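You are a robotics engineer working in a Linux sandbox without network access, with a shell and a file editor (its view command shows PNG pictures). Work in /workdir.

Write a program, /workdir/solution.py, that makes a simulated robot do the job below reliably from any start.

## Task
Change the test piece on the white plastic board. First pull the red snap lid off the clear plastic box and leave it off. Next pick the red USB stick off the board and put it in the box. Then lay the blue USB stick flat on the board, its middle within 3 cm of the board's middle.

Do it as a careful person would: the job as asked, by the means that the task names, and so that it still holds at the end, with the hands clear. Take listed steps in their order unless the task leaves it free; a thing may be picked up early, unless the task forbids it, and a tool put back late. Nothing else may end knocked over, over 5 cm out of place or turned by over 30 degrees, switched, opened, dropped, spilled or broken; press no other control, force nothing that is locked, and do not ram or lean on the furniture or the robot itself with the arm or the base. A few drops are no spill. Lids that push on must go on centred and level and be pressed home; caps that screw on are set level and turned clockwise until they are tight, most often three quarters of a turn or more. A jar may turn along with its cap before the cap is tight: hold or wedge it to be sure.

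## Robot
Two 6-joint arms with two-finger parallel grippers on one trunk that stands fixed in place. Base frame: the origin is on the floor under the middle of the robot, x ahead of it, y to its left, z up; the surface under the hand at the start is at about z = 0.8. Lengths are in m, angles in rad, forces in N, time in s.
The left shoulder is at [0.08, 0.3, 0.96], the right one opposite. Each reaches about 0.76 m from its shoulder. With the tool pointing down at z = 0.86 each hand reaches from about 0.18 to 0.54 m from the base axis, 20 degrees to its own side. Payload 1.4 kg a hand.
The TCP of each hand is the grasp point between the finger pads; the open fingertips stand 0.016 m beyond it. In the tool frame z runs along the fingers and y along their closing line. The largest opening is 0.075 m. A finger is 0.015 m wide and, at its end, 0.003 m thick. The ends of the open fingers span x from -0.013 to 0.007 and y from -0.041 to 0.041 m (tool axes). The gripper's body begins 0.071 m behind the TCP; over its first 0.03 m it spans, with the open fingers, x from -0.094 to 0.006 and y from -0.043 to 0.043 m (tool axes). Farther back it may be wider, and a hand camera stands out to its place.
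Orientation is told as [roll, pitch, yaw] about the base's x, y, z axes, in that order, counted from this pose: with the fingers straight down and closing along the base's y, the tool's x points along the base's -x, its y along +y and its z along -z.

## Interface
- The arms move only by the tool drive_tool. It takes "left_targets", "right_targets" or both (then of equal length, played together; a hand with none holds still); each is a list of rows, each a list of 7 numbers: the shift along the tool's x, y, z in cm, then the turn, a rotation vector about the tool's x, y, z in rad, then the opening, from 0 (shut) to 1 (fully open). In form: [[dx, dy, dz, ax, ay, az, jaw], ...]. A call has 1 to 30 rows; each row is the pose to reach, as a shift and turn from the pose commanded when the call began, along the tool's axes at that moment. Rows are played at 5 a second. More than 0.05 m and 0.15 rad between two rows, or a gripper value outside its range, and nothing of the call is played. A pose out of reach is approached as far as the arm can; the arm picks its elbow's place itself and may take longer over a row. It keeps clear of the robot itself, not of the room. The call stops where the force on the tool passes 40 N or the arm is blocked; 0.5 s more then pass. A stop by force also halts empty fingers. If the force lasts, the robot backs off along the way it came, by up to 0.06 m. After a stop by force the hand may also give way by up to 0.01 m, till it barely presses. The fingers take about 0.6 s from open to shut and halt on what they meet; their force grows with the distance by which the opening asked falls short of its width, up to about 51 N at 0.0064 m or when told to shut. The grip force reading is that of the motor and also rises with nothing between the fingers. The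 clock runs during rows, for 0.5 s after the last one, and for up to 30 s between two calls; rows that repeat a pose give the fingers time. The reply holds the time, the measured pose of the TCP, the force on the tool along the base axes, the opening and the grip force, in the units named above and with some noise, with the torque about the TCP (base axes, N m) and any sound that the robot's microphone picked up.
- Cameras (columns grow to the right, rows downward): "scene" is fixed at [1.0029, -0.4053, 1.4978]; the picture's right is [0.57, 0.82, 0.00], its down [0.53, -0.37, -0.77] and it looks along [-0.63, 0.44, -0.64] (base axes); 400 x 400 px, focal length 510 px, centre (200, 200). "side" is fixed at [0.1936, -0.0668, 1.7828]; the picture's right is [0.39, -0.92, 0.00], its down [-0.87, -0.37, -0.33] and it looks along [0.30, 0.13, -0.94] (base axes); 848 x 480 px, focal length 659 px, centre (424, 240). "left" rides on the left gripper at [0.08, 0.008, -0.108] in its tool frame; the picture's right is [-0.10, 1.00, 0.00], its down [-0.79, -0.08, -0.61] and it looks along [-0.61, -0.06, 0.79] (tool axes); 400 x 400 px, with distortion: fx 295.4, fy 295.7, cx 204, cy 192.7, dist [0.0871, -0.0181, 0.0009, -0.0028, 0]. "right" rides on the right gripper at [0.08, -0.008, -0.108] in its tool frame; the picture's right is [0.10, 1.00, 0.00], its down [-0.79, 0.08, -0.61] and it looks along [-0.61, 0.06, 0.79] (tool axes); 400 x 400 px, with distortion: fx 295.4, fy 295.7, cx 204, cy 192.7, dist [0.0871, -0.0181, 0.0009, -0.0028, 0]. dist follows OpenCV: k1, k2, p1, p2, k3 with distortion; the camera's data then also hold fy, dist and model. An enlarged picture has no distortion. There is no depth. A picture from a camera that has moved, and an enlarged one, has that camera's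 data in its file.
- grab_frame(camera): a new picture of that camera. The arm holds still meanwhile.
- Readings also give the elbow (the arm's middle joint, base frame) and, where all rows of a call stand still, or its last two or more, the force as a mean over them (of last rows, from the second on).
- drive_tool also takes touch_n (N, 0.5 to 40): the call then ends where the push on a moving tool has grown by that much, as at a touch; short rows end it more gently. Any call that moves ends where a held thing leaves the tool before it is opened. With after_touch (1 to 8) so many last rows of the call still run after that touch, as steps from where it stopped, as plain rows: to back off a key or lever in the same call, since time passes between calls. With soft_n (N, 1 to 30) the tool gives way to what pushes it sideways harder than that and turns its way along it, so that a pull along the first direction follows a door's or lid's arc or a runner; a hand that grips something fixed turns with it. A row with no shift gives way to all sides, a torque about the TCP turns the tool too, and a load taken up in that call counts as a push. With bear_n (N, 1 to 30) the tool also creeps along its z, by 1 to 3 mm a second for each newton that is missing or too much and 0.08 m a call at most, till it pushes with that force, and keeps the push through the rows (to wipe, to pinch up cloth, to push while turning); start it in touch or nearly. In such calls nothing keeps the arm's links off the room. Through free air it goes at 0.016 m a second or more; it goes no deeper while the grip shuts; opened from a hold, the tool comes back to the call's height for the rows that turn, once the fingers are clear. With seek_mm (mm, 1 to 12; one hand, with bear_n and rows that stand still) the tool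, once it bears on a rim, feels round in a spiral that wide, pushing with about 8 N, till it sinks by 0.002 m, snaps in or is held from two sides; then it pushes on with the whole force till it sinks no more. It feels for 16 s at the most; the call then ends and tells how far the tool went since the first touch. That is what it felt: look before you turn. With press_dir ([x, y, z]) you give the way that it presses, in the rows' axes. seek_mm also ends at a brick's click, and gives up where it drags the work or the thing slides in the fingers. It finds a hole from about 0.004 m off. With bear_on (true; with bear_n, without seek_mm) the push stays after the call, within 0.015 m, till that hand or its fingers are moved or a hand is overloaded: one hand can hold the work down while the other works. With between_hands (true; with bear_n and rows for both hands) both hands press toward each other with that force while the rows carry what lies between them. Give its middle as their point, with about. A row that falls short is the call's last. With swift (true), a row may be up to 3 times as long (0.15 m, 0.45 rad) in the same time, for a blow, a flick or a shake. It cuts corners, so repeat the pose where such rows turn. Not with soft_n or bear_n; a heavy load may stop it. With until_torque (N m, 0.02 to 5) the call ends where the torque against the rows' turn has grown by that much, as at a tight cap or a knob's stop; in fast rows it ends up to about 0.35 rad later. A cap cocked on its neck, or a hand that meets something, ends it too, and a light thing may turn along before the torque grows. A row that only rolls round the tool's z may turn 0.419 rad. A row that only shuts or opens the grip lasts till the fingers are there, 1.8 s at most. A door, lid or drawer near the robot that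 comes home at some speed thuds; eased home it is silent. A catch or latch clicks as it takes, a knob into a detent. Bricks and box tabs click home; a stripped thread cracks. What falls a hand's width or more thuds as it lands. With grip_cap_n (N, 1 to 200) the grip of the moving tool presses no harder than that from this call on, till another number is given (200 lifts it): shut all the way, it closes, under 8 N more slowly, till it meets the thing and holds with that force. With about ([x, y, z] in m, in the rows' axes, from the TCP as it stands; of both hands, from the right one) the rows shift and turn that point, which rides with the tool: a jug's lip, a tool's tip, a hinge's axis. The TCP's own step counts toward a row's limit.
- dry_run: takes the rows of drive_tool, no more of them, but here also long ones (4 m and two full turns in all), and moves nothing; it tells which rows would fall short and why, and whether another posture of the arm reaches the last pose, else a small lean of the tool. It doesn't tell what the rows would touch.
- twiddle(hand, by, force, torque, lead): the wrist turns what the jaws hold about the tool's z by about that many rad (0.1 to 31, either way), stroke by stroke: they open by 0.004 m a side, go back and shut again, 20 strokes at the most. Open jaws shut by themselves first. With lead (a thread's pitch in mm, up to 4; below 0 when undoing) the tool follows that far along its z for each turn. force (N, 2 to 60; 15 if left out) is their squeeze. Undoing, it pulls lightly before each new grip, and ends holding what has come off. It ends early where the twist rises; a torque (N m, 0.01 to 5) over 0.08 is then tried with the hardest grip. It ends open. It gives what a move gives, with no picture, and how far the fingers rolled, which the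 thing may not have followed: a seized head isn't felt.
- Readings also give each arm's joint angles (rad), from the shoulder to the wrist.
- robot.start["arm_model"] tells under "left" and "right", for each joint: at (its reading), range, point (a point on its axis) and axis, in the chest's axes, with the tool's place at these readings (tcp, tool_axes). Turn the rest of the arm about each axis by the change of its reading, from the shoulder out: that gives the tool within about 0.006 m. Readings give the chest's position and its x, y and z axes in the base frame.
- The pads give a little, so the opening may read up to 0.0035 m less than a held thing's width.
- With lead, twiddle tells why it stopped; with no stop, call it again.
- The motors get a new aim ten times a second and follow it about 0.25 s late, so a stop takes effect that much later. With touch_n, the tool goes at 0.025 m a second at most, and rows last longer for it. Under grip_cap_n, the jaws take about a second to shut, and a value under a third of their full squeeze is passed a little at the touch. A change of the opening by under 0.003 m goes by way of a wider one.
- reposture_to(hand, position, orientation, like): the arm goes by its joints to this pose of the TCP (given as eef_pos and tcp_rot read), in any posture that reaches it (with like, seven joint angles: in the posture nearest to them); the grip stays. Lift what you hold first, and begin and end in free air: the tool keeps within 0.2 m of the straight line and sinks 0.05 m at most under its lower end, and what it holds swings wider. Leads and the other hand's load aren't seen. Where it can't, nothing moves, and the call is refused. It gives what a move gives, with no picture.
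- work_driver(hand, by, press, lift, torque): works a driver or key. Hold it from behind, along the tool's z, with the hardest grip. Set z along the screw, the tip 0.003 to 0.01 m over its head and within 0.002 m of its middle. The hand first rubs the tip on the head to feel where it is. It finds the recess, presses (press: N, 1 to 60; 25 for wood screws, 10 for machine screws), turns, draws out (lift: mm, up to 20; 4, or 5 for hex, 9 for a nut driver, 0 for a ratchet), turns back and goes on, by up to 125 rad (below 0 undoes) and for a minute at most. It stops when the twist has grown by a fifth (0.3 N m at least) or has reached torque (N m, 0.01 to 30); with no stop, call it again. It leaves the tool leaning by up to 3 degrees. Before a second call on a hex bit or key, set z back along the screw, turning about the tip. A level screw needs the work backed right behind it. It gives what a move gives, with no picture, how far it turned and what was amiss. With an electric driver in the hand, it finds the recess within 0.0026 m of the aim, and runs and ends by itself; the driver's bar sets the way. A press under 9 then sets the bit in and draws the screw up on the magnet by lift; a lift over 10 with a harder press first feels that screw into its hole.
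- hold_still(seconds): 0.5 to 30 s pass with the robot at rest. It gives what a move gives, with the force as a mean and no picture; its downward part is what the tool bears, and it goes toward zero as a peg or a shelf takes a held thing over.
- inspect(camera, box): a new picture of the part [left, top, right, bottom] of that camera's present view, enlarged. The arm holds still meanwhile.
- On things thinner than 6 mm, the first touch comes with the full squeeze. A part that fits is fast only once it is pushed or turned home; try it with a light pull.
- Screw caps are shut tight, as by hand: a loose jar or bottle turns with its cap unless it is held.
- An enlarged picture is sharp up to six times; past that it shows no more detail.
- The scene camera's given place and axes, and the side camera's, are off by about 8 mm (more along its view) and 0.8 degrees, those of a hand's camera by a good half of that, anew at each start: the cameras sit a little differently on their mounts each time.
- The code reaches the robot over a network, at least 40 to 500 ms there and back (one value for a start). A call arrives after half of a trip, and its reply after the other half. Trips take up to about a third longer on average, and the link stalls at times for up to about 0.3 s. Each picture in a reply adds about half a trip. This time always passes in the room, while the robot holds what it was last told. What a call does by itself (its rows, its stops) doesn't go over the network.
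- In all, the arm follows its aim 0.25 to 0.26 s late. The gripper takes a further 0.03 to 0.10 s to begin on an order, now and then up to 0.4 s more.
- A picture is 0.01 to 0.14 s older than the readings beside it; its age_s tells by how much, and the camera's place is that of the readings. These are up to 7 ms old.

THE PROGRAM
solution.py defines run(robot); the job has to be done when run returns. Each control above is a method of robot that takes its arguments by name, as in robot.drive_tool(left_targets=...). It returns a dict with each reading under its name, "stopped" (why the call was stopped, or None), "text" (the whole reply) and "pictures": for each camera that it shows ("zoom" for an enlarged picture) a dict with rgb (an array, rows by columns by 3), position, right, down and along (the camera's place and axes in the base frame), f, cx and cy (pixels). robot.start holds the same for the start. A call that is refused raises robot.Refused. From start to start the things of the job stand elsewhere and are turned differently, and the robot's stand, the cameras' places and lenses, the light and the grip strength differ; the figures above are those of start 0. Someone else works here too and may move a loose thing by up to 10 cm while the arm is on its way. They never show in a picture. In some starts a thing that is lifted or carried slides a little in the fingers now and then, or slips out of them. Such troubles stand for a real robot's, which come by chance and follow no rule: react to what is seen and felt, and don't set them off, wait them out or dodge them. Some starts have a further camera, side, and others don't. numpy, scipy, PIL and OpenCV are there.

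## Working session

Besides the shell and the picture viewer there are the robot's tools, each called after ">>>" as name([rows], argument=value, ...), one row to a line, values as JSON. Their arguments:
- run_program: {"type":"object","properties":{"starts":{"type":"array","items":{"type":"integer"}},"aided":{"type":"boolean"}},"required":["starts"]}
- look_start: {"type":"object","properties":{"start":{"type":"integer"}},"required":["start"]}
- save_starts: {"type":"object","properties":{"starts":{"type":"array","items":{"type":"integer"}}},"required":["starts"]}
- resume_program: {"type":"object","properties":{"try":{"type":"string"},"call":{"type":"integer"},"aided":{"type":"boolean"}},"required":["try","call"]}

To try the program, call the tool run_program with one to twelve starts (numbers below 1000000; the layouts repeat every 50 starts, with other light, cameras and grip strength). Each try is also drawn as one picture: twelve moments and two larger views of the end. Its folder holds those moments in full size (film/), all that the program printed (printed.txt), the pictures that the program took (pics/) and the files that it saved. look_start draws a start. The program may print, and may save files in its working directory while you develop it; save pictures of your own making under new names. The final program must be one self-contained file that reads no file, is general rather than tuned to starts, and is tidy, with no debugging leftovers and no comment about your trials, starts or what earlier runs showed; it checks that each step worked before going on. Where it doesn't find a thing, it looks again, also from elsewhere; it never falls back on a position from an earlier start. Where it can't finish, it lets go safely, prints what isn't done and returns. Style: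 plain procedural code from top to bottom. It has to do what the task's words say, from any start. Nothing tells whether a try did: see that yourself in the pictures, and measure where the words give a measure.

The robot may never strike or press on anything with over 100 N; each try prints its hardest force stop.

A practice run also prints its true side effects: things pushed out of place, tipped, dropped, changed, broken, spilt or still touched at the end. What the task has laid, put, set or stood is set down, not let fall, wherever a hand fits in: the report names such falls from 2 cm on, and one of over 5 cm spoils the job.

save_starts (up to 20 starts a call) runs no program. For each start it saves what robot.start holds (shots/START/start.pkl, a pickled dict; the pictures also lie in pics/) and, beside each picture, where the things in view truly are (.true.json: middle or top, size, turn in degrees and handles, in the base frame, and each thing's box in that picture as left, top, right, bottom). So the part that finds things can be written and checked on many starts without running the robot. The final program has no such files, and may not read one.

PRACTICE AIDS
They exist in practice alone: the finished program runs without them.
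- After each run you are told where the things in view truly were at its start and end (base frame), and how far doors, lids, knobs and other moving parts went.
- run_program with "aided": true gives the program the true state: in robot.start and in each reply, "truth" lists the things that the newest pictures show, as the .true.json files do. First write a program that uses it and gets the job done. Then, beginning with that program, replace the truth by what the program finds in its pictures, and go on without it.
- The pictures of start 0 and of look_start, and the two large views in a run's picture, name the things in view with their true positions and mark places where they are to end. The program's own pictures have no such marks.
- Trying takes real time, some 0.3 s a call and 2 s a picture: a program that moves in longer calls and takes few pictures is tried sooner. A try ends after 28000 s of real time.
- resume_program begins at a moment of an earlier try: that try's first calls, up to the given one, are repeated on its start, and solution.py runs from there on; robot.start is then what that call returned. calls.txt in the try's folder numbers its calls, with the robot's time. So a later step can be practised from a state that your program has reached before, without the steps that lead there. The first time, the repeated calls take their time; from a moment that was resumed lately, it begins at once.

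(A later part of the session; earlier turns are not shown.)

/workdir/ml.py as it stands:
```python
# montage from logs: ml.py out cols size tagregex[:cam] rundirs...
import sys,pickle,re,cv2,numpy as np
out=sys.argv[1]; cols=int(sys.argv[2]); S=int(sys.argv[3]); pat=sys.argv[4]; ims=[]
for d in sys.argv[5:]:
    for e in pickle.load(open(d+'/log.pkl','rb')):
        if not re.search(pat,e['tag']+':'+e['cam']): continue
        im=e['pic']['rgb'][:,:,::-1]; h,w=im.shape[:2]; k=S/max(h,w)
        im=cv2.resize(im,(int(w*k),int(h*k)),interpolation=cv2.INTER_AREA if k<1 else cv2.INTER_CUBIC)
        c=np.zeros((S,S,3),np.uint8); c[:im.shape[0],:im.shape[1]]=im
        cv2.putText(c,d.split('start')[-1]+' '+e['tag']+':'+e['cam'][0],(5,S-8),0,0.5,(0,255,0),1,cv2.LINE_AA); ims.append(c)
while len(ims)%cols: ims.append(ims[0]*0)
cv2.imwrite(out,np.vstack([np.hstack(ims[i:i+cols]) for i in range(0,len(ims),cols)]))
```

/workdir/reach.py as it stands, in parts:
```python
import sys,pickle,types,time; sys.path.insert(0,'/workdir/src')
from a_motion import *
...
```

>>> run_program(starts=[8,6,12,26,3,35], aided=true)

```text
start 8: the program ran to its end; ended at 289 s after 207 calls; force stops 0; side effects: none; picture: runs/016_start8/film.png
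truly, at the start (base frame, m): sample box middle [0.55, -0.069, 0.83], turned -90.0 degrees; usb stick middle [0.492, 0.191, 0.817], turned -118.0 degrees; usb stick middle [0.32, -0.008, 0.804], turned -90.0 degrees; white plastic board middle [0.498, 0.267, 0.806], turned -118.0 degrees; camera target plate middle [0.313, 0.211, 0.813], turned -119.0 degrees; lid middle [0.55, -0.069, 0.859], turned -90.0 degrees; usb stick middle [0.74, -0.249, 0.804], turned -94.0 degrees; usb stick middle [0.745, -0.354, 0.804], turned -87.0 degrees; dowel pin middle [0.764, -0.161, 0.829], turned -90.0 degrees; red test lead middle [0.795, 0.294, 0.803]; usb stick middle [0.795, -0.254, 0.804], turned -85.0 degrees; usb stick middle [0.8, -0.349, 0.804], turned -96.0 degrees; dowel pin middle [0.764, -0.109, 0.829], turned -90.0 degrees; pin stand middle [0.79, -0.135, 0.809], turned -90.0 degrees
truly, at the end (base frame, m): sample box middle [0.53, -0.071, 0.83], turned -89.0 degrees; usb stick middle [0.532, -0.047, 0.808], turned 106.0 degrees; usb stick middle [0.495, 0.263, 0.817], turned -89.0 degrees; white plastic board middle [0.498, 0.267, 0.806], turned -118.0 degrees; lid middle [0.405, -0.327, 0.813], turned -108.0 degrees; camera target plate middle [0.313, 0.211, 0.813], turned -119.0 degrees
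099999999999886 [ 0.5334 -0.0496  0.82  ]
redput down l t=190.6 p=[0.5345, -0.0516, 0.8295] rot=[  0.5 -34.5 -78.2] F=[3.4, -2.1, 1.1] gap=0.0184 stop=None
redput TRUE [('sample', [0.533, -0.071, 0.83], -91.0, 0), ('usb st', [0.536, -0.047, 0.811], 103.0, 6), ('usb st', [0.32, -0.008, 0.804], -90.0, 0), ('lid', [0.405, -0.327, 0.813], -108.0, 3)]
redput TRUE [('sample', [0.53, -0.071, 0.83], -89.0, 0), ('usb st', [0.532, -0.047, 0.808], 106.0, 0), ('usb st', [0.32, -0.008, 0.804], -90.0, 0), ('lid', [0.405, -0.327, 0.813], -108.0, 3)]
redput TRUE [('sample', [0.53, -0.071, 0.83], -89.0, 0), ('usb st', [0.532, -0.047, 0.808], 106.0, 0), ('usb st', [0.32, -0.008, 0.804], -90.0, 0), ('lid', [0.405, -0.327, 0.813], -108.0, 3)]
blue [(0.3, 'left'), (-9, 'right')]
blue over l t=217.2 p=[0.3205, -0.0099, 0.8415] rot=[ -0.3 -22.1 -90. ] F=[-0.7, 0.6, 1.5] gap=0.0404 stop=None
  lower [11.2  9.5  5.7  3.3  3.2  3. ]
touch 0.0029999999999998916 [ 0.32   -0.008   0.8165]
blue down l t=224.1 p=[0.3204, -0.0085, 0.8197] rot=[ -0.3 -22.3 -90. ] F=[0.8, -0.4, 5.7] gap=0.0404 stop=None
blue shut l t=225.8 p=[0.3146, -0.0083, 0.8192] rot=[ -1.8 -22.6 -89.4] F=[0.3, -1.2, 6.6] gap=0.0184 stop=None
blue up l t=229.8 p=[0.3146, -0.0055, 0.9186] rot=[ -1.9 -21.2 -89.4] F=[-3.1, 3.1, -3.1] gap=0.0184 stop=None
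blue TRUE [('sample', [0.53, -0.071, 0.83], -89.0, 0), ('usb st', [0.532, -0.047, 0.808], 106.0, 0), ('usb st', [0.32, -0.004, 0.902], -89.0, 2), ('lid', [0.405, -0.327, 0.813], -108.0, 3)]
  lower [22.5 17.1 13.7 12.1  7.3  6.   3.5  1.4  0.9  0.7]
touch 0.0007000000000000339 [0.498 0.267 0.83 ]
blueput down l t=252.2 p=[0.4997, 0.2667, 0.831] rot=[  2.2 -22.1 -90.8] F=[4.4, 0.5, 5.8] gap=0.0184 stop=None
blueput TRUE [('sample', [0.53, -0.071, 0.83], -89.0, 0), ('usb st', [0.532, -0.047, 0.808], 106.0, 0), ('usb st', [0.498, 0.263, 0.817], -90.0, 1), ('lid', [0.405, -0.327, 0.813], -108.0, 3)]
blueput TRUE [('sample', [0.53, -0.071, 0.83], -89.0, 0), ('usb st', [0.532, -0.047, 0.808], 106.0, 0), ('usb st', [0.498, 0.263, 0.817], -90.0, 0), ('lid', [0.405, -0.327, 0.813], -108.0, 3)]
blueput TRUE [('sample', [0.53, -0.071, 0.83], -89.0, 0), ('usb st', [0.532, -0.047, 0.808], 106.0, 0), ('usb st', [0.495, 0.263, 0.817], -89.0, 0), ('lid', [0.405, -0.327, 0.813], -108.0, 3)]
end TRUE [('sample', [0.53, -0.071, 0.83], -89.0, 0), ('usb st', [0.532, -0.047, 0.808], 106.0, 0), ('usb st', [0.495, 0.263, 0.817], -89.0, 0), ('lid', [0.405, -0.327, 0.813], -108.0, 3)]
RESULT done

start 6: the program ran to its end; ended at 65 s after 59 calls; force stops 0; side effects: tub tipped; tub was pushed out of place; tub/cap is still touched; tub is still touched; picture: runs/016_start6/film.png
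truly, at the start (base frame, m): sample box middle [0.422, -0.17, 0.83], turned -90.0 degrees; usb stick middle [0.405, 0.102, 0.817], turned -150.0 degrees; usb stick middle [0.354, -0.229, 0.804], turned -90.0 degrees; white plastic board middle [0.451, 0.163, 0.806], turned -150.0 degrees; lid middle [0.422, -0.17, 0.859], turned -90.0 degrees; camera target plate middle [0.265, 0.215, 0.813], turned -151.0 degrees; usb stick middle [0.612, -0.35, 0.804], turned -94.0 degrees; usb stick middle [0.617, -0.455, 0.804], turned -87.0 degrees; usb stick middle [0.667, -0.355, 0.804], turned -85.0 degrees; usb stick middle [0.672, -0.45, 0.804], turned -96.0 degrees; dowel pin middle [0.714, -0.211, 0.829], turned -90.0 degrees; usb stick middle [0.722, -0.35, 0.804], turned -102.0 degrees; dowel pin middle [0.714, -0.159, 0.829], turned -90.0 degrees; red test lead middle [0.745, 0.244, 0.803]; pin stand middle [0.74, -0.185, 0.809], turned -90.0 degrees; dowel pin middle [0.766, -0.211, 0.829], turned -90.0 degrees
truly, at the end (base frame, m): sample box middle [0.43, -0.047, 0.915], turned -87.0 degrees; usb stick middle [0.405, 0.102, 0.817], turned -150.0 degrees; usb stick middle [0.354, -0.229, 0.804], turned -90.0 degrees; white plastic board middle [0.451, 0.163, 0.806], turned -150.0 degrees; lid middle [0.429, -0.067, 0.936], turned -87.0 degrees; camera target plate middle [0.265, 0.215, 0.813], turned -151.0 degrees; crimp pin middle [0.754, 0.044, 0.803], turned -59.0 degrees; dowel pin middle [0.714, -0.159, 0.829], turned -90.0 degrees; dowel pin middle [0.714, -0.211, 0.829], turned -90.0 degrees; pin stand middle [0.74, -0.185, 0.809], turned -90.0 degrees; dowel pin middle [0.766, -0.159, 0.829], turned -90.0 degrees; red test lead middle [0.745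, 0.244, 0.803]; usb stick middle [0.612, -0.35, 0.804], turned -94.0 degrees; dowel pin middle [0.766, -0.211, 0.829], turned -90.0 degrees; usb stick middle [0.667, -0.355, 0.804], turned -85.0 degrees
survey TRUE [('sample', [0.422, -0.17, 0.83], -90.0, 0), ('usb st', [0.405, 0.102, 0.817], -150.0, 0), ('usb st', [0.354, -0.229, 0.804], -90.0, 0), ('lid', [0.422, -0.17, 0.859], -90.0, 0)]
over r t=32.1 p=[0.3771, -0.1402, 0.9046] rot=[ 0.5  0.3 90. ] F=[-3.8, -1.9, 0.2] gap=0.04 stop=None
  lower [18.1 13.7  9.3  6.1  3.1 -2.2 -4.4 -4.8 -5.3]
touch -0.005299999999999971
down r t=40.1 p=[0.3794, -0.1397, 0.8769] rot=[-0.9 -0.3 89.6] F=[-0.6, -0.4, 5.0] gap=0.0399 stop=None
pinch r t=41.6 p=[0.3813, -0.1404, 0.8777] rot=[-1.5  0.2 89.6] F=[-0.4, 0.2, 4.3] gap=0.0109 stop=None
pinch TRUE [('sample', [0.433, -0.169, 0.83], -86.0, 0), ('usb st', [0.405, 0.102, 0.817], -150.0, 0), ('usb st', [0.354, -0.229, 0.804], -90.0, 0), ('lid', [0.433, -0.169, 0.859], -86.0, 0)]
lifted r t=43.9 p=[0.3678, -0.1429, 0.9095] rot=[ 1.   0.6 89.8] F=[1.3, 0.1, -1.9] gap=0.0109 stop=None
lifted TRUE [('sample', [0.418, -0.172, 0.859], -86.0, 2), ('usb st', [0.405, 0.102, 0.817], -150.0, 0), ('usb st', [0.354, -0.229, 0.804], -90.0, 0), ('lid', [0.419, -0.172, 0.888], -86.0, 2)]
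shown r t=47.9 p=[0.3789, -0.0499, 0.9811] rot=[ -0.2 -45.   89.9] F=[4.0, 2.0, 0.6] gap=0.0109 stop=None
shown TRUE [('sample', [0.425, -0.032, 0.915], -84.0, 45), ('usb st', [0.405, 0.102, 0.817], -150.0, 0), ('usb st', [0.354, -0.229, 0.804], -90.0, 0), ('lid', [0.426, -0.052, 0.936], -84.0, 45)]
held offset [ 0.002   0.0028 -0.0074]
in l t=62.7 p=[0.4253, 0.0227, 0.9183] rot=[ -1.  -65.2 -89.1] F=[0.4, 2.3, 3.7] gap=0.075 stop=None
in r t=62.7 p=[0.3784, -0.0561, 0.9788] rot=[  0.5 -43.7  88.8] F=[0.5, -0.4, -1.4] gap=0.0109 stop=None
bottom l t=64.3 p=[0.4218, 0.024, 0.9089] rot=[ -4.1 -64.  -85.8] F=[-1.5, 1.9, 0.9] gap=0.0 stop=None
bottom r t=64.3 p=[0.3827, -0.0584, 0.9789] rot=[ -0.4 -43.6  88.7] F=[-0.5, -1.8, -2.0] gap=0.0106 stop=None
bottom TRUE [('sample', [0.433, -0.048, 0.915], -87.0, 42), ('usb st', [0.405, 0.102, 0.817], -150.0, 0), ('usb st', [0.354, -0.229, 0.804], -90.0, 0), ('lid', [0.432, -0.068, 0.936], -87.0, 42)]
pull l t=65.2 p=[0.4229, 0.0254, 0.9079] rot=[ -3.1 -64.1 -86.7] F=[-0.3, 1.0, 2.0] gap=0.0 stop=None
pull r t=65.2 p=[0.3813, -0.0587, 0.9796] rot=[  0.2 -43.9  88.7] F=[-0.2, -1.0, -3.7] gap=0.0106 stop=None
pulled TRUE [('sample', [0.43, -0.047, 0.915], -87.0, 43), ('usb st', [0.405, 0.102, 0.817], -150.0, 0), ('usb st', [0.354, -0.229, 0.804], -90.0, 0), ('lid', [0.429, -0.067, 0.936], -87.0, 43)]
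RESULT no pop

start 12: the program ran to its end; ended at 366 s after 250 calls; force stops 0; side effects: none; picture: runs/016_start12/film.png
truly, at the start (base frame, m): sample box middle [0.592, -0.17, 0.83], turned -90.0 degrees; usb stick middle [0.454, 0.199, 0.817], turned 91.0 degrees; usb stick middle [0.409, -0.256, 0.804], turned -90.0 degrees; white plastic board middle [0.486, 0.13, 0.806], turned 91.0 degrees; lid middle [0.592, -0.17, 0.859], turned -90.0 degrees; camera target plate middle [0.62, 0.269, 0.813], turned 91.0 degrees; dowel pin middle [0.764, -0.211, 0.829], turned -90.0 degrees; dowel pin middle [0.764, -0.159, 0.829], turned -90.0 degrees; usb stick middle [0.782, -0.35, 0.804], turned -94.0 degrees; red test lead middle [0.795, 0.244, 0.803]; pin stand middle [0.79, -0.185, 0.809], turned -90.0 degrees; usb stick middle [0.787, -0.455, 0.804], turned -87.0 degrees; dowel pin middle [0.816, -0.211, 0.829], turned -90.0 degrees; dowel pin middle [0.816, -0.159, 0.829], turned -90.0 degrees
truly, at the end (base frame, m): sample box middle [0.568, -0.175, 0.83], turned -91.0 degrees; usb stick middle [0.443, 0.028, 0.817], turned 179.0 degrees; usb stick middle [0.489, 0.131, 0.817], turned -150.0 degrees; white plastic board middle [0.486, 0.13, 0.806], turned 91.0 degrees; lid middle [0.403, -0.469, 0.813], turned -110.0 degrees
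truly, parts that move: bench scale tare button slides from 0 (shut) to 2 (open) mm: -0 at the start, -0 to -0 on the way, -0 at the end
, 0), ('usb st', [0.443, 0.028, 0.817], 179.0, 0), ('usb st', [0.409, -0.256, 0.804], -90.0, 0)]
  lower [23.1 16.2 12.2  7.5  4.   2.1  1.   0.7]
touch 0.0006999999999999229 [ 0.5752 -0.172   0.82  ]
redput down r t=268.9 p=[0.5769, -0.171, 0.8211] rot=[ -1.4 -34.6  78.8] F=[0.4, 0.5, 1.6] gap=0.0 stop=None
redput TRUE [('sample', [0.577, -0.176, 0.83], -90.0, 0), ('usb st', [0.443, 0.028, 0.817], 179.0, 0), ('usb st', [0.409, -0.256, 0.804], -90.0, 0), ('lid', [0.403, -0.469, 0.813], -110.0, 3)]
redput TRUE [('sample', [0.571, -0.174, 0.831], -90.0, 1), ('usb st', [0.443, 0.028, 0.817], 179.0, 0), ('usb st', [0.409, -0.256, 0.804], -90.0, 0), ('lid', [0.403, -0.469, 0.813], -110.0, 3)]
redput TRUE [('sample', [0.568, -0.175, 0.83], -91.0, 0), ('usb st', [0.443, 0.028, 0.817], 179.0, 0), ('usb st', [0.409, -0.256, 0.804], -90.0, 0), ('lid', [0.403, -0.469, 0.813], -110.0, 3)]
blue [(-9, 'left'), (0.18, 'right')]
blue over r t=292.9 p=[0.4091, -0.2551, 0.842] rot=[  0.  -22.1  90.2] F=[-0.2, -0.3, 2.3] gap=0.0401 stop=None
  lower [13.1 10.1  5.7  1.9 -0.1 -0.3]
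touch -0.000300000000000078 [ 0.409  -0.256   0.8165]
blue down r t=300.0 p=[0.4099, -0.2556, 0.8164] rot=[  0.1 -22.1  90.1] F=[2.2, -0.8, 3.9] gap=0.0401 stop=None
blue shut r t=301.9 p=[0.41, -0.2551, 0.8165] rot=[  0.  -22.   89.6] F=[2.4, -0.5, 4.2] gap=0.0184 stop=None
blue up r t=306.0 p=[0.4025, -0.2554, 0.9197] rot=[  2.2 -22.   89.2] F=[-4.5, 0.6, -3.5] gap=0.0184 stop=None
blue TRUE [('sample', [0.568, -0.175, 0.83], -91.0, 0), ('usb st', [0.443, 0.028, 0.817], 179.0, 0), ('usb st', [0.402, -0.256, 0.907], -90.0, 2), ('lid', [0.403, -0.469, 0.813], -110.0, 3)]
  lower [9.3 8.8 9.1 8.9 9.2]
touch 0.009199999999999986 [0.486 0.13  0.83 ]
blueput down r t=322.0 p=[0.487, 0.1307, 0.839] rot=[  0.2 -34.4  29.8] F=[-7.1, -8.1, 1.3] gap=0.0184 stop=None
blueput TRUE [('sample', [0.568, -0.175, 0.83], -91.0, 0), ('usb st', [0.443, 0.028, 0.817], 179.0, 0), ('usb st', [0.489, 0.131, 0.823], -150.0, 12)]
blueput TRUE [('sample', [0.568, -0.175, 0.83], -91.0, 0), ('usb st', [0.443, 0.028, 0.817], 179.0, 0), ('usb st', [0.489, 0.131, 0.817], -150.0, 0)]
blueput TRUE [('sample', [0.568, -0.175, 0.83], -91.0, 0), ('usb st', [0.443, 0.028, 0.817], 179.0, 0), ('usb st', [0.489, 0.131, 0.817], -150.0, 0)]
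end TRUE [('sample', [0.568, -0.175, 0.83], -91.0, 0), ('usb st', [0.443, 0.028, 0.817], 179.0, 0), ('usb st', [0.489, 0.131, 0.817], -150.0, 0), ('lid', [0.403, -0.469, 0.813], -110.0, 3)]
RESULT done

start 26: the program ran to its end; ended at 72 s after 60 calls; force stops 0; side effects: tub tipped; tub was pushed out of place; tub/cap is still touched; tub is still touched; picture: runs/016_start26/film.png
truly, at the start (base frame, m): sample box middle [0.55, -0.282, 0.83], turned -90.0 degrees; usb stick middle [0.398, 0.099, 0.817], turned 148.0 degrees; usb stick middle [0.383, -0.243, 0.804], turned -90.0 degrees; white plastic board middle [0.473, 0.088, 0.806], turned 148.0 degrees; camera target plate middle [0.43, 0.277, 0.813], turned 147.0 degrees; red test lead middle [0.795, 0.194, 0.803]; lid middle [0.55, -0.282, 0.859], turned -90.0 degrees
truly, at the end (base frame, m): sample box middle [0.432, -0.058, 0.916], turned -90.0 degrees; usb stick middle [0.398, 0.099, 0.817], turned 148.0 degrees; usb stick middle [0.383, -0.243, 0.804], turned -90.0 degrees; white plastic board middle [0.473, 0.088, 0.806], turned 148.0 degrees; lid middle [0.43, -0.077, 0.938], turned -90.0 degrees; camera target plate middle [0.43, 0.277, 0.813], turned 147.0 degrees; crimp pin middle [0.804, -0.006, 0.803], turned -59.0 degrees; dowel pin middle [0.764, -0.209, 0.829], turned -90.0 degrees; red test lead middle [0.795, 0.194, 0.803]; dowel pin middle [0.764, -0.261, 0.829], turned -90.0 degrees
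survey TRUE [('sample', [0.55, -0.282, 0.83], -90.0, 0), ('usb st', [0.398, 0.099, 0.817], 148.0, 0), ('usb st', [0.383, -0.243, 0.804], -90.0, 0), ('lid', [0.55, -0.282, 0.859], -90.0, 0)]
over r t=33.1 p=[0.5065, -0.2526, 0.9043] rot=[ 0.5  0.  89.7] F=[-9.7, -2.5, -2.0] gap=0.04 stop=None
  lower [15.   7.   5.9  1.3 -0.3 -0.4]
touch -0.00039999999999995595
down r t=39.5 p=[0.508, -0.2519, 0.8818] rot=[-0.7 -0.2 90. ] F=[4.2, 1.3, 1.9] gap=0.04 stop=None
pinch r t=41.1 p=[0.5077, -0.2513, 0.8819] rot=[-0.7  0.  90. ] F=[1.4, -1.2, -0.1] gap=0.0107 stop=None
pinch TRUE [('sample', [0.553, -0.281, 0.83], -88.0, 0), ('usb st', [0.398, 0.099, 0.817], 148.0, 0), ('usb st', [0.383, -0.243, 0.804], -90.0, 0), ('lid', [0.553, -0.281, 0.859], -88.0, 0)]
lifted r t=43.8 p=[0.4932, -0.2527, 0.9164] rot=[ 1.5  0.4 90.2] F=[-4.4, -1.8, -3.6] gap=0.0107 stop=None
lifted TRUE [('sample', [0.538, -0.282, 0.863], -88.0, 2), ('usb st', [0.398, 0.099, 0.817], 148.0, 0), ('usb st', [0.383, -0.243, 0.804], -90.0, 0), ('lid', [0.539, -0.282, 0.892], -88.0, 2)]
shown r t=49.1 p=[0.3789, -0.0504, 0.9809] rot=[  0.2 -44.9  89.7] F=[8.2, 2.6, 2.1] gap=0.0107 stop=None
shown TRUE [('sample', [0.425, -0.04, 0.917], -89.0, 44), ('usb st', [0.398, 0.099, 0.817], 148.0, 0), ('usb st', [0.383, -0.243, 0.804], -90.0, 0), ('lid', [0.425, -0.06, 0.938], -89.0, 44)]
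held offset [ 0.002  -0.0052 -0.0054]
in l t=68.7 p=[0.4258, 0.0171, 0.9226] rot=[ -0.7 -65.  -88.8] F=[2.6, 3.2, 3.2] gap=0.0751 stop=None
in r t=68.7 p=[0.3802, -0.0573, 0.9775] rot=[  0.2 -43.1  88.8] F=[4.1, 0.3, -0.8] gap=0.0107 stop=None
bottom l t=70.5 p=[0.4212, 0.0181, 0.9141] rot=[ -3.5 -64.  -85.9] F=[0.3, 2.8, 1.7] gap=0.0 stop=None
bottom r t=70.5 p=[0.3874, -0.0617, 0.9773] rot=[ -1.5 -42.6  88.7] F=[4.5, -0.9, -0.2] gap=0.0107 stop=None
bottom TRUE [('sample', [0.437, -0.06, 0.915], -91.0, 40), ('usb st', [0.398, 0.099, 0.817], 148.0, 0), ('usb st', [0.383, -0.243, 0.804], -90.0, 0), ('lid', [0.435, -0.078, 0.937], -91.0, 40)]
pull l t=71.6 p=[0.4226, 0.0195, 0.9114] rot=[ -2.6 -64.2 -86.7] F=[-0.1, 0.1, 2.0] gap=0.0 stop=None
pull r t=71.6 p=[0.3832, -0.0617, 0.9785] rot=[ -0.6 -43.   88.8] F=[1.0, -0.6, -2.6] gap=0.0107 stop=None
pulled TRUE [('sample', [0.432, -0.058, 0.916], -90.0, 41), ('usb st', [0.398, 0.099, 0.817], 148.0, 0), ('usb st', [0.383, -0.243, 0.804], -90.0, 0), ('lid', [0.43, -0.077, 0.938], -90.0, 41)]
RESULT no pop

start 3: the program ran to its end; ended at 349 s after 244 calls; force stops 0; side effects: none; picture: runs/016_start3/film.png
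truly, at the start (base frame, m): sample box middle [0.468, -0.17, 0.83], turned -90.0 degrees; usb stick middle [0.385, 0.232, 0.817], turned 101.0 degrees; usb stick middle [0.358, -0.241, 0.804], turned -90.0 degrees; white plastic board middle [0.428, 0.169, 0.806], turned 101.0 degrees; lid middle [0.468, -0.17, 0.859], turned -90.0 degrees; camera target plate middle [0.536, 0.329, 0.813], turned 100.0 degrees; usb stick middle [0.658, -0.35, 0.804], turned -94.0 degrees; usb stick middle [0.663, -0.455, 0.804], turned -87.0 degrees; usb stick middle [0.713, -0.355, 0.804], turned -85.0 degrees; dowel pin middle [0.714, -0.211, 0.829], turned -90.0 degrees; dowel pin middle [0.714, -0.159, 0.829], turned -90.0 degrees; red test lead middle [0.745, 0.244, 0.803]; usb stick middle [0.718, -0.45, 0.804], turned -96.0 degrees; pin stand middle [0.74, -0.185, 0.809], turned -90.0 degrees; usb stick middle [0.768, -0.35, 0.804], turned -102.0 degrees; dowel pin middle [0.766, -0.211, 0.829], turned -90.0 degrees
truly, at the end (base frame, m): sample box middle [0.55, -0.169, 0.83], turned -83.0 degrees; usb stick middle [0.345, 0.027, 0.817], turned -179.0 degrees; usb stick middle [0.443, 0.152, 0.817], turned -148.0 degrees; white plastic board middle [0.428, 0.169, 0.806], turned 101.0 degrees; lid middle [0.41, -0.439, 0.813], turned -108.0 degrees; camera target plate middle [0.537, 0.329, 0.813], turned 100.0 degrees; usb stick middle [0.663, -0.455, 0.804], turned -87.0 degrees
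, -88.0, 0), ('usb st', [0.345, 0.027, 0.817], -179.0, 0), ('usb st', [0.358, -0.241, 0.804], -90.0, 0)]
  lower [18.3 14.   9.7  6.6  2.3  0.3 -0.1]
touch -0.00010000000000010001 [ 0.4737 -0.171   0.82  ]
redput down r t=253.9 p=[0.4745, -0.1705, 0.8203] rot=[ -0.3 -22.1  89.8] F=[4.3, 0.4, 4.4] gap=0.0 stop=None
redput TRUE [('sample', [0.544, -0.17, 0.83], -85.0, 0), ('usb st', [0.345, 0.027, 0.817], -179.0, 0), ('usb st', [0.358, -0.241, 0.804], -90.0, 0), ('lid', [0.41, -0.439, 0.813], -108.0, 3)]
redput TRUE [('sample', [0.55, -0.169, 0.83], -83.0, 0), ('usb st', [0.345, 0.027, 0.817], -179.0, 0), ('usb st', [0.358, -0.241, 0.804], -90.0, 0), ('lid', [0.41, -0.439, 0.813], -108.0, 3)]
redput TRUE [('sample', [0.55, -0.169, 0.83], -83.0, 0), ('usb st', [0.345, 0.027, 0.817], -179.0, 0), ('usb st', [0.358, -0.241, 0.804], -90.0, 0), ('lid', [0.41, -0.439, 0.813], -108.0, 3)]
blue [(-9, 'left'), (0.18, 'right')]
blue over r t=278.7 p=[0.3573, -0.2414, 0.8406] rot=[  0.1 -22.   90. ] F=[1.9, 0.5, 0.6] gap=0.04 stop=None
  lower [13.7  9.6  5.   4.2  3.9]
touch 0.0038999999999999035 [ 0.358  -0.241   0.8165]
blue down r t=284.7 p=[0.3586, -0.2405, 0.8209] rot=[ -0.1 -22.1  89.9] F=[1.2, -0.6, 5.5] gap=0.0398 stop=None
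blue shut r t=286.5 p=[0.3627, -0.2403, 0.8204] rot=[ -1.3 -22.2  90.5] F=[1.8, -0.6, 3.6] gap=0.0184 stop=None
blue up r t=290.6 p=[0.3544, -0.2416, 0.9191] rot=[  1.4 -21.9  89.4] F=[-1.1, 0.2, -3.4] gap=0.0184 stop=None
blue TRUE [('sample', [0.55, -0.169, 0.83], -83.0, 0), ('usb st', [0.345, 0.027, 0.817], -179.0, 0), ('usb st', [0.355, -0.242, 0.903], -89.0, 3), ('lid', [0.41, -0.439, 0.813], -108.0, 3)]
  lower [19.5 19.2 19.3 19.2 18.7]
touch 0.01870000000000005 [0.428 0.169 0.83 ]
blueput down r t=305.9 p=[0.4295, 0.1702, 0.8496] rot=[  0.7 -35.8  29.3] F=[-5.8, -9.2, 2.0] gap=0.0184 stop=None
blueput TRUE [('sample', [0.55, -0.169, 0.83], -83.0, 0), ('usb st', [0.345, 0.027, 0.817], -179.0, 0), ('usb st', [0.443, 0.153, 0.822], -148.0, 11)]
blueput TRUE [('sample', [0.55, -0.169, 0.83], -83.0, 0), ('usb st', [0.345, 0.027, 0.817], -179.0, 0), ('usb st', [0.443, 0.152, 0.817], -148.0, 0)]
blueput TRUE [('sample', [0.55, -0.169, 0.83], -83.0, 0), ('usb st', [0.345, 0.027, 0.817], -179.0, 0), ('usb st', [0.443, 0.152, 0.817], -148.0, 0)]
end TRUE [('sample', [0.55, -0.169, 0.83], -83.0, 0), ('usb st', [0.345, 0.027, 0.817], -179.0, 0), ('usb st', [0.443, 0.152, 0.817], -148.0, 0), ('lid', [0.41, -0.439, 0.813], -108.0, 3)]
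RESULT done

start 35: the program ran to its end; ended at 304 s after 244 calls; force stops 0; side effects: none; picture: runs/016_start35/film.png
truly, at the start (base frame, m): sample box middle [0.55, -0.078, 0.83], turned -90.0 degrees; usb stick middle [0.452, 0.248, 0.817], turned -167.0 degrees; usb stick middle [0.466, -0.049, 0.804], turned -90.0 degrees; white plastic board middle [0.513, 0.293, 0.806], turned -167.0 degrees; camera target plate middle [0.35, 0.397, 0.813], turned -168.0 degrees; lid middle [0.55, -0.078, 0.859], turned -90.0 degrees; usb stick middle [0.74, -0.258, 0.804], turned -94.0 degrees; dowel pin middle [0.764, -0.161, 0.829], turned -90.0 degrees; red test lead middle [0.795, 0.294, 0.803]; dowel pin middle [0.764, -0.109, 0.829], turned -90.0 degrees; pin stand middle [0.79, -0.135, 0.809], turned -90.0 degrees
truly, at the end (base frame, m): sample box middle [0.563, -0.08, 0.83], turned -88.0 degrees; usb stick middle [0.567, -0.097, 0.808], turned -89.0 degrees; usb stick middle [0.513, 0.286, 0.817], turned -56.0 degrees; white plastic board middle [0.513, 0.293, 0.806], turned -167.0 degrees; camera target plate middle [0.35, 0.397, 0.813], turned -168.0 degrees; lid middle [0.405, -0.331, 0.813], turned -110.0 degrees
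  5.5  5.1]
touch 0.005099999999999882 [ 0.5635 -0.0991  0.82  ]
redput down r t=218.3 p=[0.5641, -0.0992, 0.8255] rot=[  0.  -33.9  89.7] F=[3.9, -0.5, 2.5] gap=0.0184 stop=None
redput TRUE [('sample', [0.561, -0.078, 0.83], -90.0, 0), ('usb st', [0.564, -0.097, 0.816], -90.0, 16), ('usb st', [0.466, -0.049, 0.804], -90.0, 0), ('lid', [0.405, -0.331, 0.813], -110.0, 3)]
redput TRUE [('sample', [0.563, -0.08, 0.83], -88.0, 0), ('usb st', [0.567, -0.097, 0.808], -89.0, 0), ('usb st', [0.466, -0.049, 0.804], -90.0, 0), ('lid', [0.405, -0.331, 0.813], -110.0, 3)]
redput TRUE [('sample', [0.563, -0.08, 0.83], -88.0, 0), ('usb st', [0.567, -0.097, 0.808], -89.0, 0), ('usb st', [0.466, -0.049, 0.804], -90.0, 0), ('lid', [0.405, -0.331, 0.813], -110.0, 3)]
blue [(0.3, 'left'), (-9, 'right')]
blue over l t=246.3 p=[0.4673, -0.0498, 0.8454] rot=[  0.3 -22.1 -90.1] F=[-3.5, 2.5, -0.7] gap=0.04 stop=None
  lower [12.3 12.1  6.4  5.8  5.6]
touch 0.005599999999999938 [ 0.466  -0.049   0.8165]
blue down l t=251.9 p=[0.4659, -0.0487, 0.8223] rot=[  0.4 -22.2 -90.1] F=[2.7, -2.4, 0.9] gap=0.0398 stop=None
blue shut l t=253.5 p=[0.4663, -0.049, 0.8224] rot=[  0.5 -22.2 -90.1] F=[1.9, -0.9, 0.8] gap=0.0184 stop=None
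blue up l t=257.1 p=[0.4666, -0.0483, 0.9178] rot=[  2.6 -23.8 -91. ] F=[-9.6, 7.3, -3.3] gap=0.0184 stop=None
blue TRUE [('sample', [0.563, -0.08, 0.83], -88.0, 0), ('usb st', [0.567, -0.097, 0.808], -89.0, 0), ('usb st', [0.466, -0.05, 0.901], -88.0, 2), ('lid', [0.405, -0.331, 0.813], -110.0, 3)]
  lower [14.1 10.6  6.1  2.5  1.   0.6]
touch 0.0006000000000000449 [0.513 0.293 0.83 ]
blueput down l t=270.1 p=[0.5138, 0.2934, 0.8311] rot=[  0.1 -22.2 -60.2] F=[0.4, 0.3, 2.4] gap=0.0184 stop=None
blueput TRUE [('sample', [0.563, -0.08, 0.83], -88.0, 0), ('usb st', [0.567, -0.097, 0.808], -89.0, 0), ('usb st', [0.515, 0.287, 0.817], -58.0, 2), ('lid', [0.405, -0.331, 0.813], -110.0, 3)]
blueput TRUE [('sample', [0.563, -0.08, 0.83], -88.0, 0), ('usb st', [0.567, -0.097, 0.808], -89.0, 0), ('usb st', [0.515, 0.287, 0.817], -58.0, 0), ('lid', [0.405, -0.331, 0.813], -110.0, 3)]
blueput TRUE [('sample', [0.563, -0.08, 0.83], -88.0, 0), ('usb st', [0.567, -0.097, 0.808], -89.0, 0), ('usb st', [0.513, 0.286, 0.817], -56.0, 0), ('lid', [0.405, -0.331, 0.813], -110.0, 3)]
end TRUE [('sample', [0.563, -0.08, 0.83], -88.0, 0), ('usb st', [0.567, -0.097, 0.808], -89.0, 0), ('usb st', [0.513, 0.286, 0.817], -56.0, 0), ('lid', [0.405, -0.331, 0.813], -110.0, 3)]
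RESULT done
```

```bash
cd /workdir; for s in 3 12; do echo == $s; grep -A200 '^parked' runs/016_start$s/printed.txt | sed 's/stopped in row/row/; s/stop=None//' | grep -v "^blue" | cut -c1-170 | head -32; done; python ml.py v/a.png 6 290 '^bot_(110|65|30|0|shut)|lid_shown' runs/016_start{6,26,8,12}
```

```text
== 3
parked TRUE [('sample', [0.476, -0.17, 0.83], -88.0, 0), ('usb st', [0.385, 0.232, 0.817], 101.0, 0), ('usb st', [0.358, -0.241, 0.804], -90.0, 0), ('lid', [0.41, -0.439,
red [(-9, 'left'), (-9, 'right')]
relay left right (np.float64(0.34), np.float64(0.040000000000000036), 0.813)
redR over l t=164.3 p=[0.3845, 0.2317, 0.8562] rot=[  0.  -22.1 -79.2] F=[-0.3, 0.3, 1.0] gap=0.04 
  lower [13.9  9.7  5.4  1.6 -0.8 -1.1 -1.2]
touch -0.0011999999999999789 [0.385  0.232  0.8295]
redR down l t=172.9 p=[0.3857, 0.2317, 0.8286] rot=[ -0.2 -22.  -79. ] F=[3.4, 0.6, 5.6] gap=0.04 
redR shut l t=174.8 p=[0.3822, 0.2308, 0.8283] rot=[ -0.7 -22.1 -78.6] F=[1.3, 0.1, 6.3] gap=0.0184 
redR up l t=178.8 p=[0.3791, 0.2318, 0.9215] rot=[ -1.4 -21.8 -78.5] F=[-1.5, 0.2, -2.3] gap=0.0184 
redR TRUE [('sample', [0.476, -0.17, 0.83], -88.0, 0), ('usb st', [0.378, 0.232, 0.909], 103.0, 1), ('usb st', [0.358, -0.241, 0.804], -90.0, 0), ('lid', [0.41, -0.439, 0
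  lower [14.4 10.8  7.2  1.4  0.7  0.2]
touch 0.000200000000000089 [0.34 0.04 0.83]
redRput down l t=194.6 p=[0.3399, 0.0411, 0.8304] rot=[  0.  -22.1   0.1] F=[-3.8, 3.9, 3.2] gap=0.0182 
redRput TRUE [('sample', [0.476, -0.17, 0.83], -88.0, 0), ('usb st', [0.342, 0.041, 0.818], -178.0, 2), ('usb st', [0.358, -0.241, 0.804], -90.0, 0), ('lid', [0.41, -0.43
redRput TRUE [('sample', [0.476, -0.17, 0.83], -88.0, 0), ('usb st', [0.342, 0.041, 0.817], -178.0, 0), ('usb st', [0.358, -0.241, 0.804], -90.0, 0), ('lid', [0.41, -0.43
redRput TRUE [('sample', [0.476, -0.17, 0.83], -88.0, 0), ('usb st', [0.342, 0.041, 0.817], -178.0, 0), ('usb st', [0.358, -0.241, 0.804], -90.0, 0), ('lid', [0.41, -0.43
red over r t=221.6 p=[0.3417, 0.0406, 0.856] rot=[ -0.1 -22.    1.9] F=[1.5, 2.8, 2.7] gap=0.0397 
  lower [17.7 17.4 17.1 17.  16.4]
touch 0.01639999999999997 [0.342  0.041  0.8295]
red down r t=228.5 p=[0.3433, 0.0425, 0.8466] rot=[  1.1 -23.    1.8] F=[0.7, 2.8, 6.7] gap=0.0397 
red shut r t=230.3 p=[0.344, 0.0441, 0.8457] rot=[  1.6 -23.3   1.7] F=[1.0, 2.5, 7.1] gap=0.0 
red up r t=234.1 p=[0.3405, 0.0373, 0.919] rot=[ -1.3 -21.    2.9] F=[-0.1, -0.4, -2.2] gap=0.0 
red TRUE [('sample', [0.476, -0.17, 0.83], -88.0, 0), ('usb st', [0.345, 0.027, 0.817], -179.0, 0), ('usb st', [0.358, -0.241, 0.804], -90.0, 0)]
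  lower [18.3 14.   9.7  6.6  2.3  0.3 -0.1]
touch -0.00010000000000010001 [ 0.4737 -0.171   0.82  ]
redput down r t=253.9 p=[0.4745, -0.1705, 0.8203] rot=[ -0.3 -22.1  89.8] F=[4.3, 0.4, 4.4] gap=0.0 
redput TRUE [('sample', [0.544, -0.17, 0.83], -85.0, 0), ('usb st', [0.345, 0.027, 0.817], -179.0, 0), ('usb st', [0.358, -0.241, 0.804], -90.0, 0), ('lid', [0.41, -0.439
redput TRUE [('sample', [0.55, -0.169, 0.83], -83.0, 0), ('usb st', [0.345, 0.027, 0.817], -179.0, 0), ('usb st', [0.358, -0.241, 0.804], -90.0, 0), ('lid', [0.41, -0.439
redput TRUE [('sample', [0.55, -0.169, 0.83], -83.0, 0), ('usb st', [0.345, 0.027, 0.817], -179.0, 0), ('usb st', [0.358, -0.241, 0.804], -90.0, 0), ('lid', [0.41, -0.439
  lower [13.7  9.6  5.   4.2  3.9]
touch 0.0038999999999999035 [ 0.358  -0.241   0.8165]
  lower [19.5 19.2 19.3 19.2 18.7]
== 12
parked TRUE [('sample', [0.576, -0.177, 0.83], -90.0, 0), ('usb st', [0.454, 0.199, 0.817], 91.0, 0), ('usb st', [0.409, -0.256, 0.804], -90.0, 0), ('lid', [0.403, -0.469
red [(-9, 'left'), (-9, 'right')]
relay left right (np.float64(0.38000000000000006), np.float64(0.020000000000000018), 0.813)
redR over l t=170.8 p=[0.4536, 0.1979, 0.8558] rot=[  0.1 -22.1 -89.3] F=[-0.3, -0.4, 2.8] gap=0.0401 
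  lower [13.7  9.5  4.5  1.7 -0.1 -0.4]
touch -0.00040000000000006697 [0.454  0.199  0.8295]
redR down l t=178.7 p=[0.4539, 0.1991, 0.8295] rot=[  0.  -22.1 -89. ] F=[-1.8, -1.1, 2.8] gap=0.0398 
redR shut l t=180.5 p=[0.4543, 0.1989, 0.8292] rot=[  0.1 -22.2 -89.1] F=[-0.8, -1.0, 3.3] gap=0.0184 
redR up l t=184.5 p=[0.4495, 0.2005, 0.9187] rot=[ -1.9 -21.8 -88.3] F=[0.7, -0.3, -2.9] gap=0.0184 
redR TRUE [('sample', [0.576, -0.177, 0.83], -90.0, 0), ('usb st', [0.448, 0.201, 0.905], 92.0, 2), ('usb st', [0.409, -0.256, 0.804], -90.0, 0), ('lid', [0.403, -0.469, 
  lower [17.2 13.   9.9  5.4  1.5  1.4  1. ]
touch 0.0010000000000000009 [0.38 0.02 0.83]
redRput down l t=203.9 p=[0.3805, 0.0195, 0.8313] rot=[ -0.2 -22.4   0.1] F=[0.0, 0.1, 4.1] gap=0.0184 
redRput TRUE [('sample', [0.576, -0.177, 0.83], -90.0, 0), ('usb st', [0.381, 0.022, 0.817], -179.0, 1), ('usb st', [0.409, -0.256, 0.804], -90.0, 0), ('lid', [0.403, -0.
redRput TRUE [('sample', [0.576, -0.177, 0.83], -90.0, 0), ('usb st', [0.381, 0.022, 0.817], -179.0, 0), ('usb st', [0.409, -0.256, 0.804], -90.0, 0), ('lid', [0.403, -0.
redRput TRUE [('sample', [0.576, -0.177, 0.83], -90.0, 0), ('usb st', [0.38, 0.023, 0.817], 180.0, 0), ('usb st', [0.409, -0.256, 0.804], -90.0, 0), ('lid', [0.403, -0.46
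red over r t=232.9 p=[0.3795, 0.0228, 0.8532] rot=[  0.1 -21.9   0. ] F=[3.7, 3.7, 0.8] gap=0.0394 
  lower [14.3 10.9  6.8  3.9  2.4  2.2]
touch 0.0021999999999999797 [0.38   0.023  0.8295]
red down r t=240.0 p=[0.3804, 0.0235, 0.8319] rot=[  0.2 -22.   -0.1] F=[0.7, 1.3, 4.3] gap=0.0394 
red shut r t=242.0 p=[0.381, 0.0244, 0.8319] rot=[  0.4 -22.1  -0.2] F=[0.1, 1.3, 2.0] gap=0.0 
red up r t=246.1 p=[0.3778, 0.0205, 0.9211] rot=[ -1.1 -20.8   0.5] F=[2.5, 1.9, -2.0] gap=0.0 
red TRUE [('sample', [0.576, -0.177, 0.83], -90.0, 0), ('usb st', [0.443, 0.028, 0.817], 179.0, 0), ('usb st', [0.409, -0.256, 0.804], -90.0, 0)]
  lower [23.1 16.2 12.2  7.5  4.   2.1  1.   0.7]
touch 0.0006999999999999229 [ 0.5752 -0.172   0.82  ]
redput down r t=268.9 p=[0.5769, -0.171, 0.8211] rot=[ -1.4 -34.6  78.8] F=[0.4, 0.5, 1.6] gap=0.0 
redput TRUE [('sample', [0.577, -0.176, 0.83], -90.0, 0), ('usb st', [0.443, 0.028, 0.817], 179.0, 0), ('usb st', [0.409, -0.256, 0.804], -90.0, 0), ('lid', [0.403, -0.46
redput TRUE [('sample', [0.571, -0.174, 0.831], -90.0, 1), ('usb st', [0.443, 0.028, 0.817], 179.0, 0), ('usb st', [0.409, -0.256, 0.804], -90.0, 0), ('lid', [0.403, -0.4
redput TRUE [('sample', [0.568, -0.175, 0.83], -91.0, 0), ('usb st', [0.443, 0.028, 0.817], 179.0, 0), ('usb st', [0.409, -0.256, 0.804], -90.0, 0), ('lid', [0.403, -0.46
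  lower [13.1 10.1  5.7  1.9 -0.1 -0.3]
touch -0.000300000000000078 [ 0.409  -0.256   0.8165]
  lower [9.3 8.8 9.1 8.9 9.2]
```

View /workdir/v/a.png

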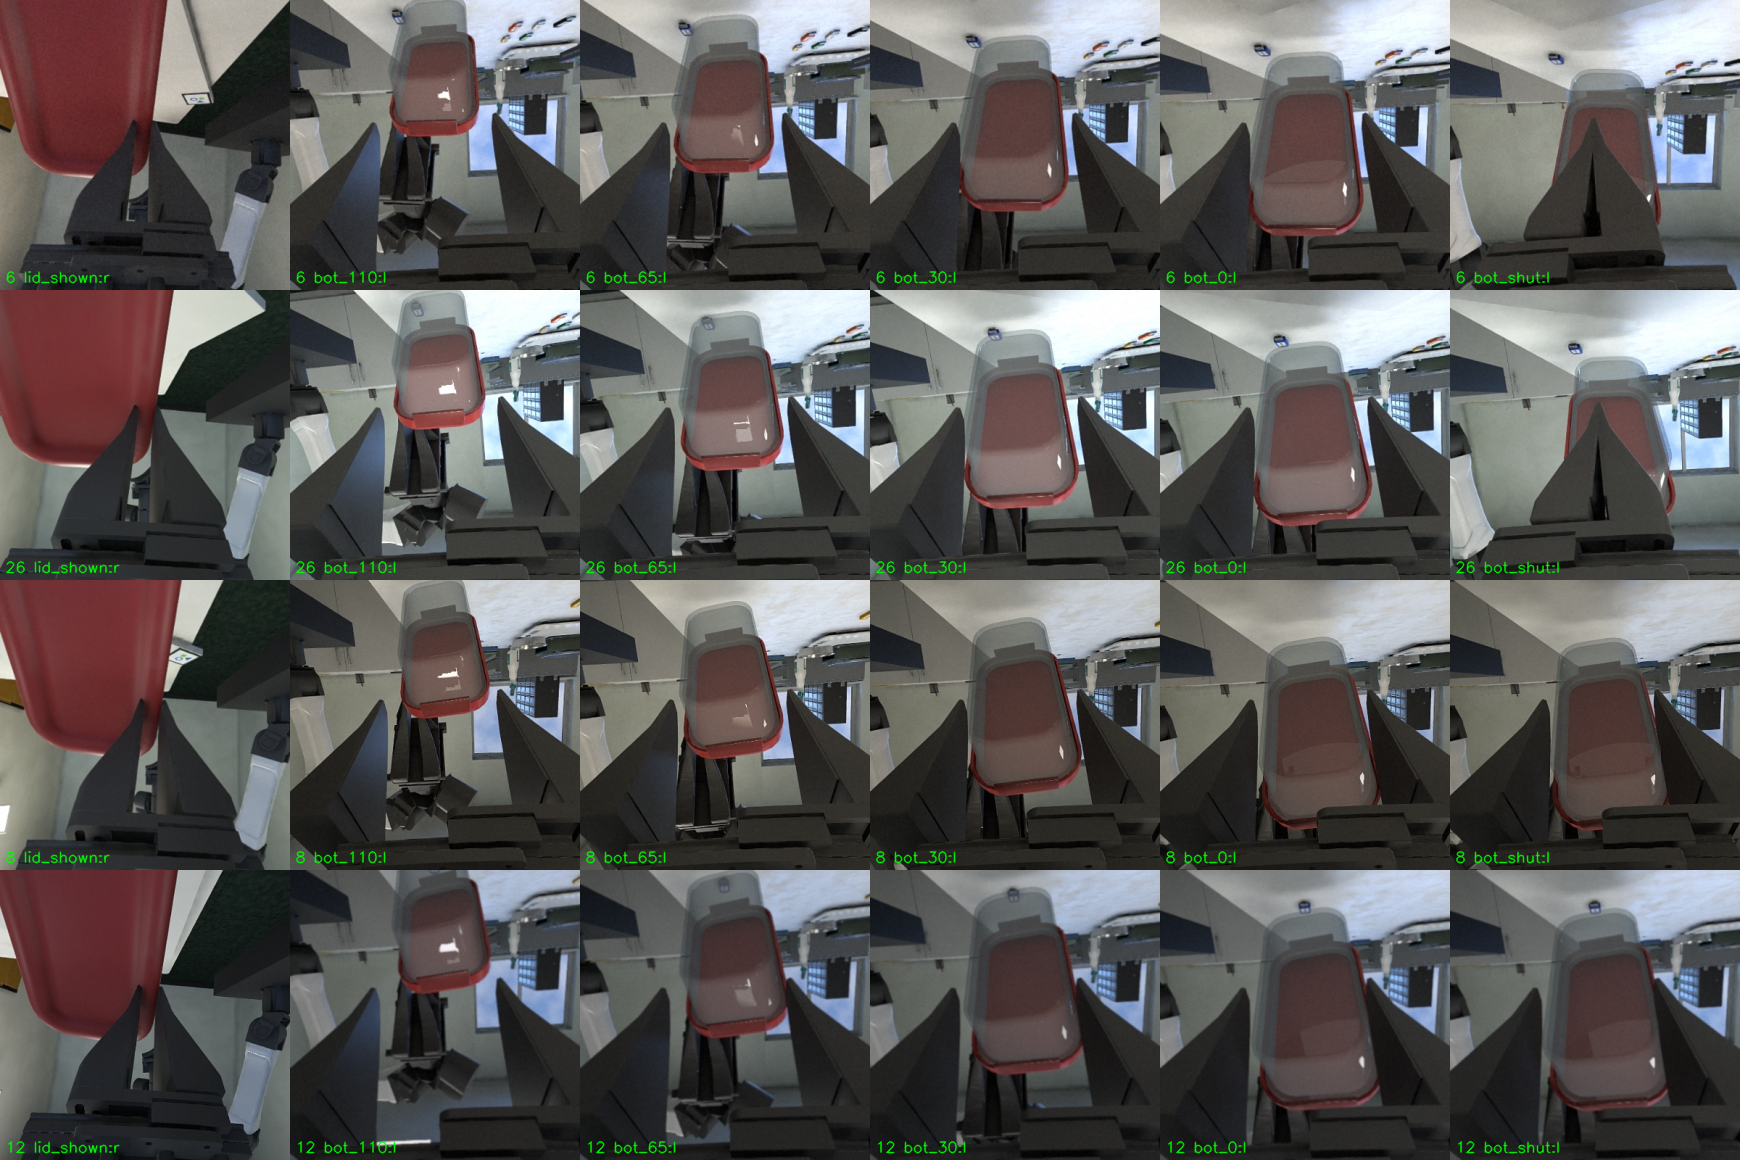

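```bash
cd /workdir; cat > dl.py <<'E'
import sys,pickle,re,glob,types; sys.path.insert(0,'/workdir/src')
import numpy as np,cv2
np.set_printoptions(precision=4,suppress=True,linewidth=170)
def entries(pat,dirs='runs/01[5-9]*'):
    for d in sorted(sum([glob.glob(x) for x in dirs.split()],[])):
        try: L=pickle.load(open(d+'/log.pkl','rb'))
        except FileNotFoundError: continue
        for e in L:
            if re.search(pat,e['tag']+':'+e['cam']): e['run']=d[5:].replace('_start','/'); yield e
def tile(ims,cols,out):
    ims=list(ims)
    while len(ims)%cols: ims.append(ims[0]*0)
    cv2.imwrite(out,np.vstack([np.hstack(ims[i:i+cols]) for i in range(0,len(ims),cols)]))
def label(im,t):
    im=np.ascontiguousarray(im); cv2.putText(im,t,(4,im.shape[0]-6),0,0.45,(0,255,0),1,cv2.LINE_AA); return im
E
cat > t.py <<'E'
from dl import *
ims=[];ims2=[]
for e in entries('bot_65','runs/016_start6 runs/016_start26 runs/016_start3'):
    im=e['pic']['rgb'][10:280,100:320]
    ims.append(cv2.resize(im[:,:,::-1],None,fx=2.6,fy=2.6,interpolation=cv2.INTER_CUBIC))
    f=cv2.GaussianBlur(im.astype(np.float32),(0,0),0.8); red=np.log((f[...,0]+5)/(f[...,1:].mean(2)+5))
    ims2.append(cv2.resize(cv2.applyColorMap(np.clip((red+0.15)*300,0,255).astype(np.uint8),cv2.COLORMAP_TURBO),None,fx=2.6,fy=2.6))
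tile(ims+ims2,3,'v/a.png')
E
python t.py
```

```text
(no output)
```

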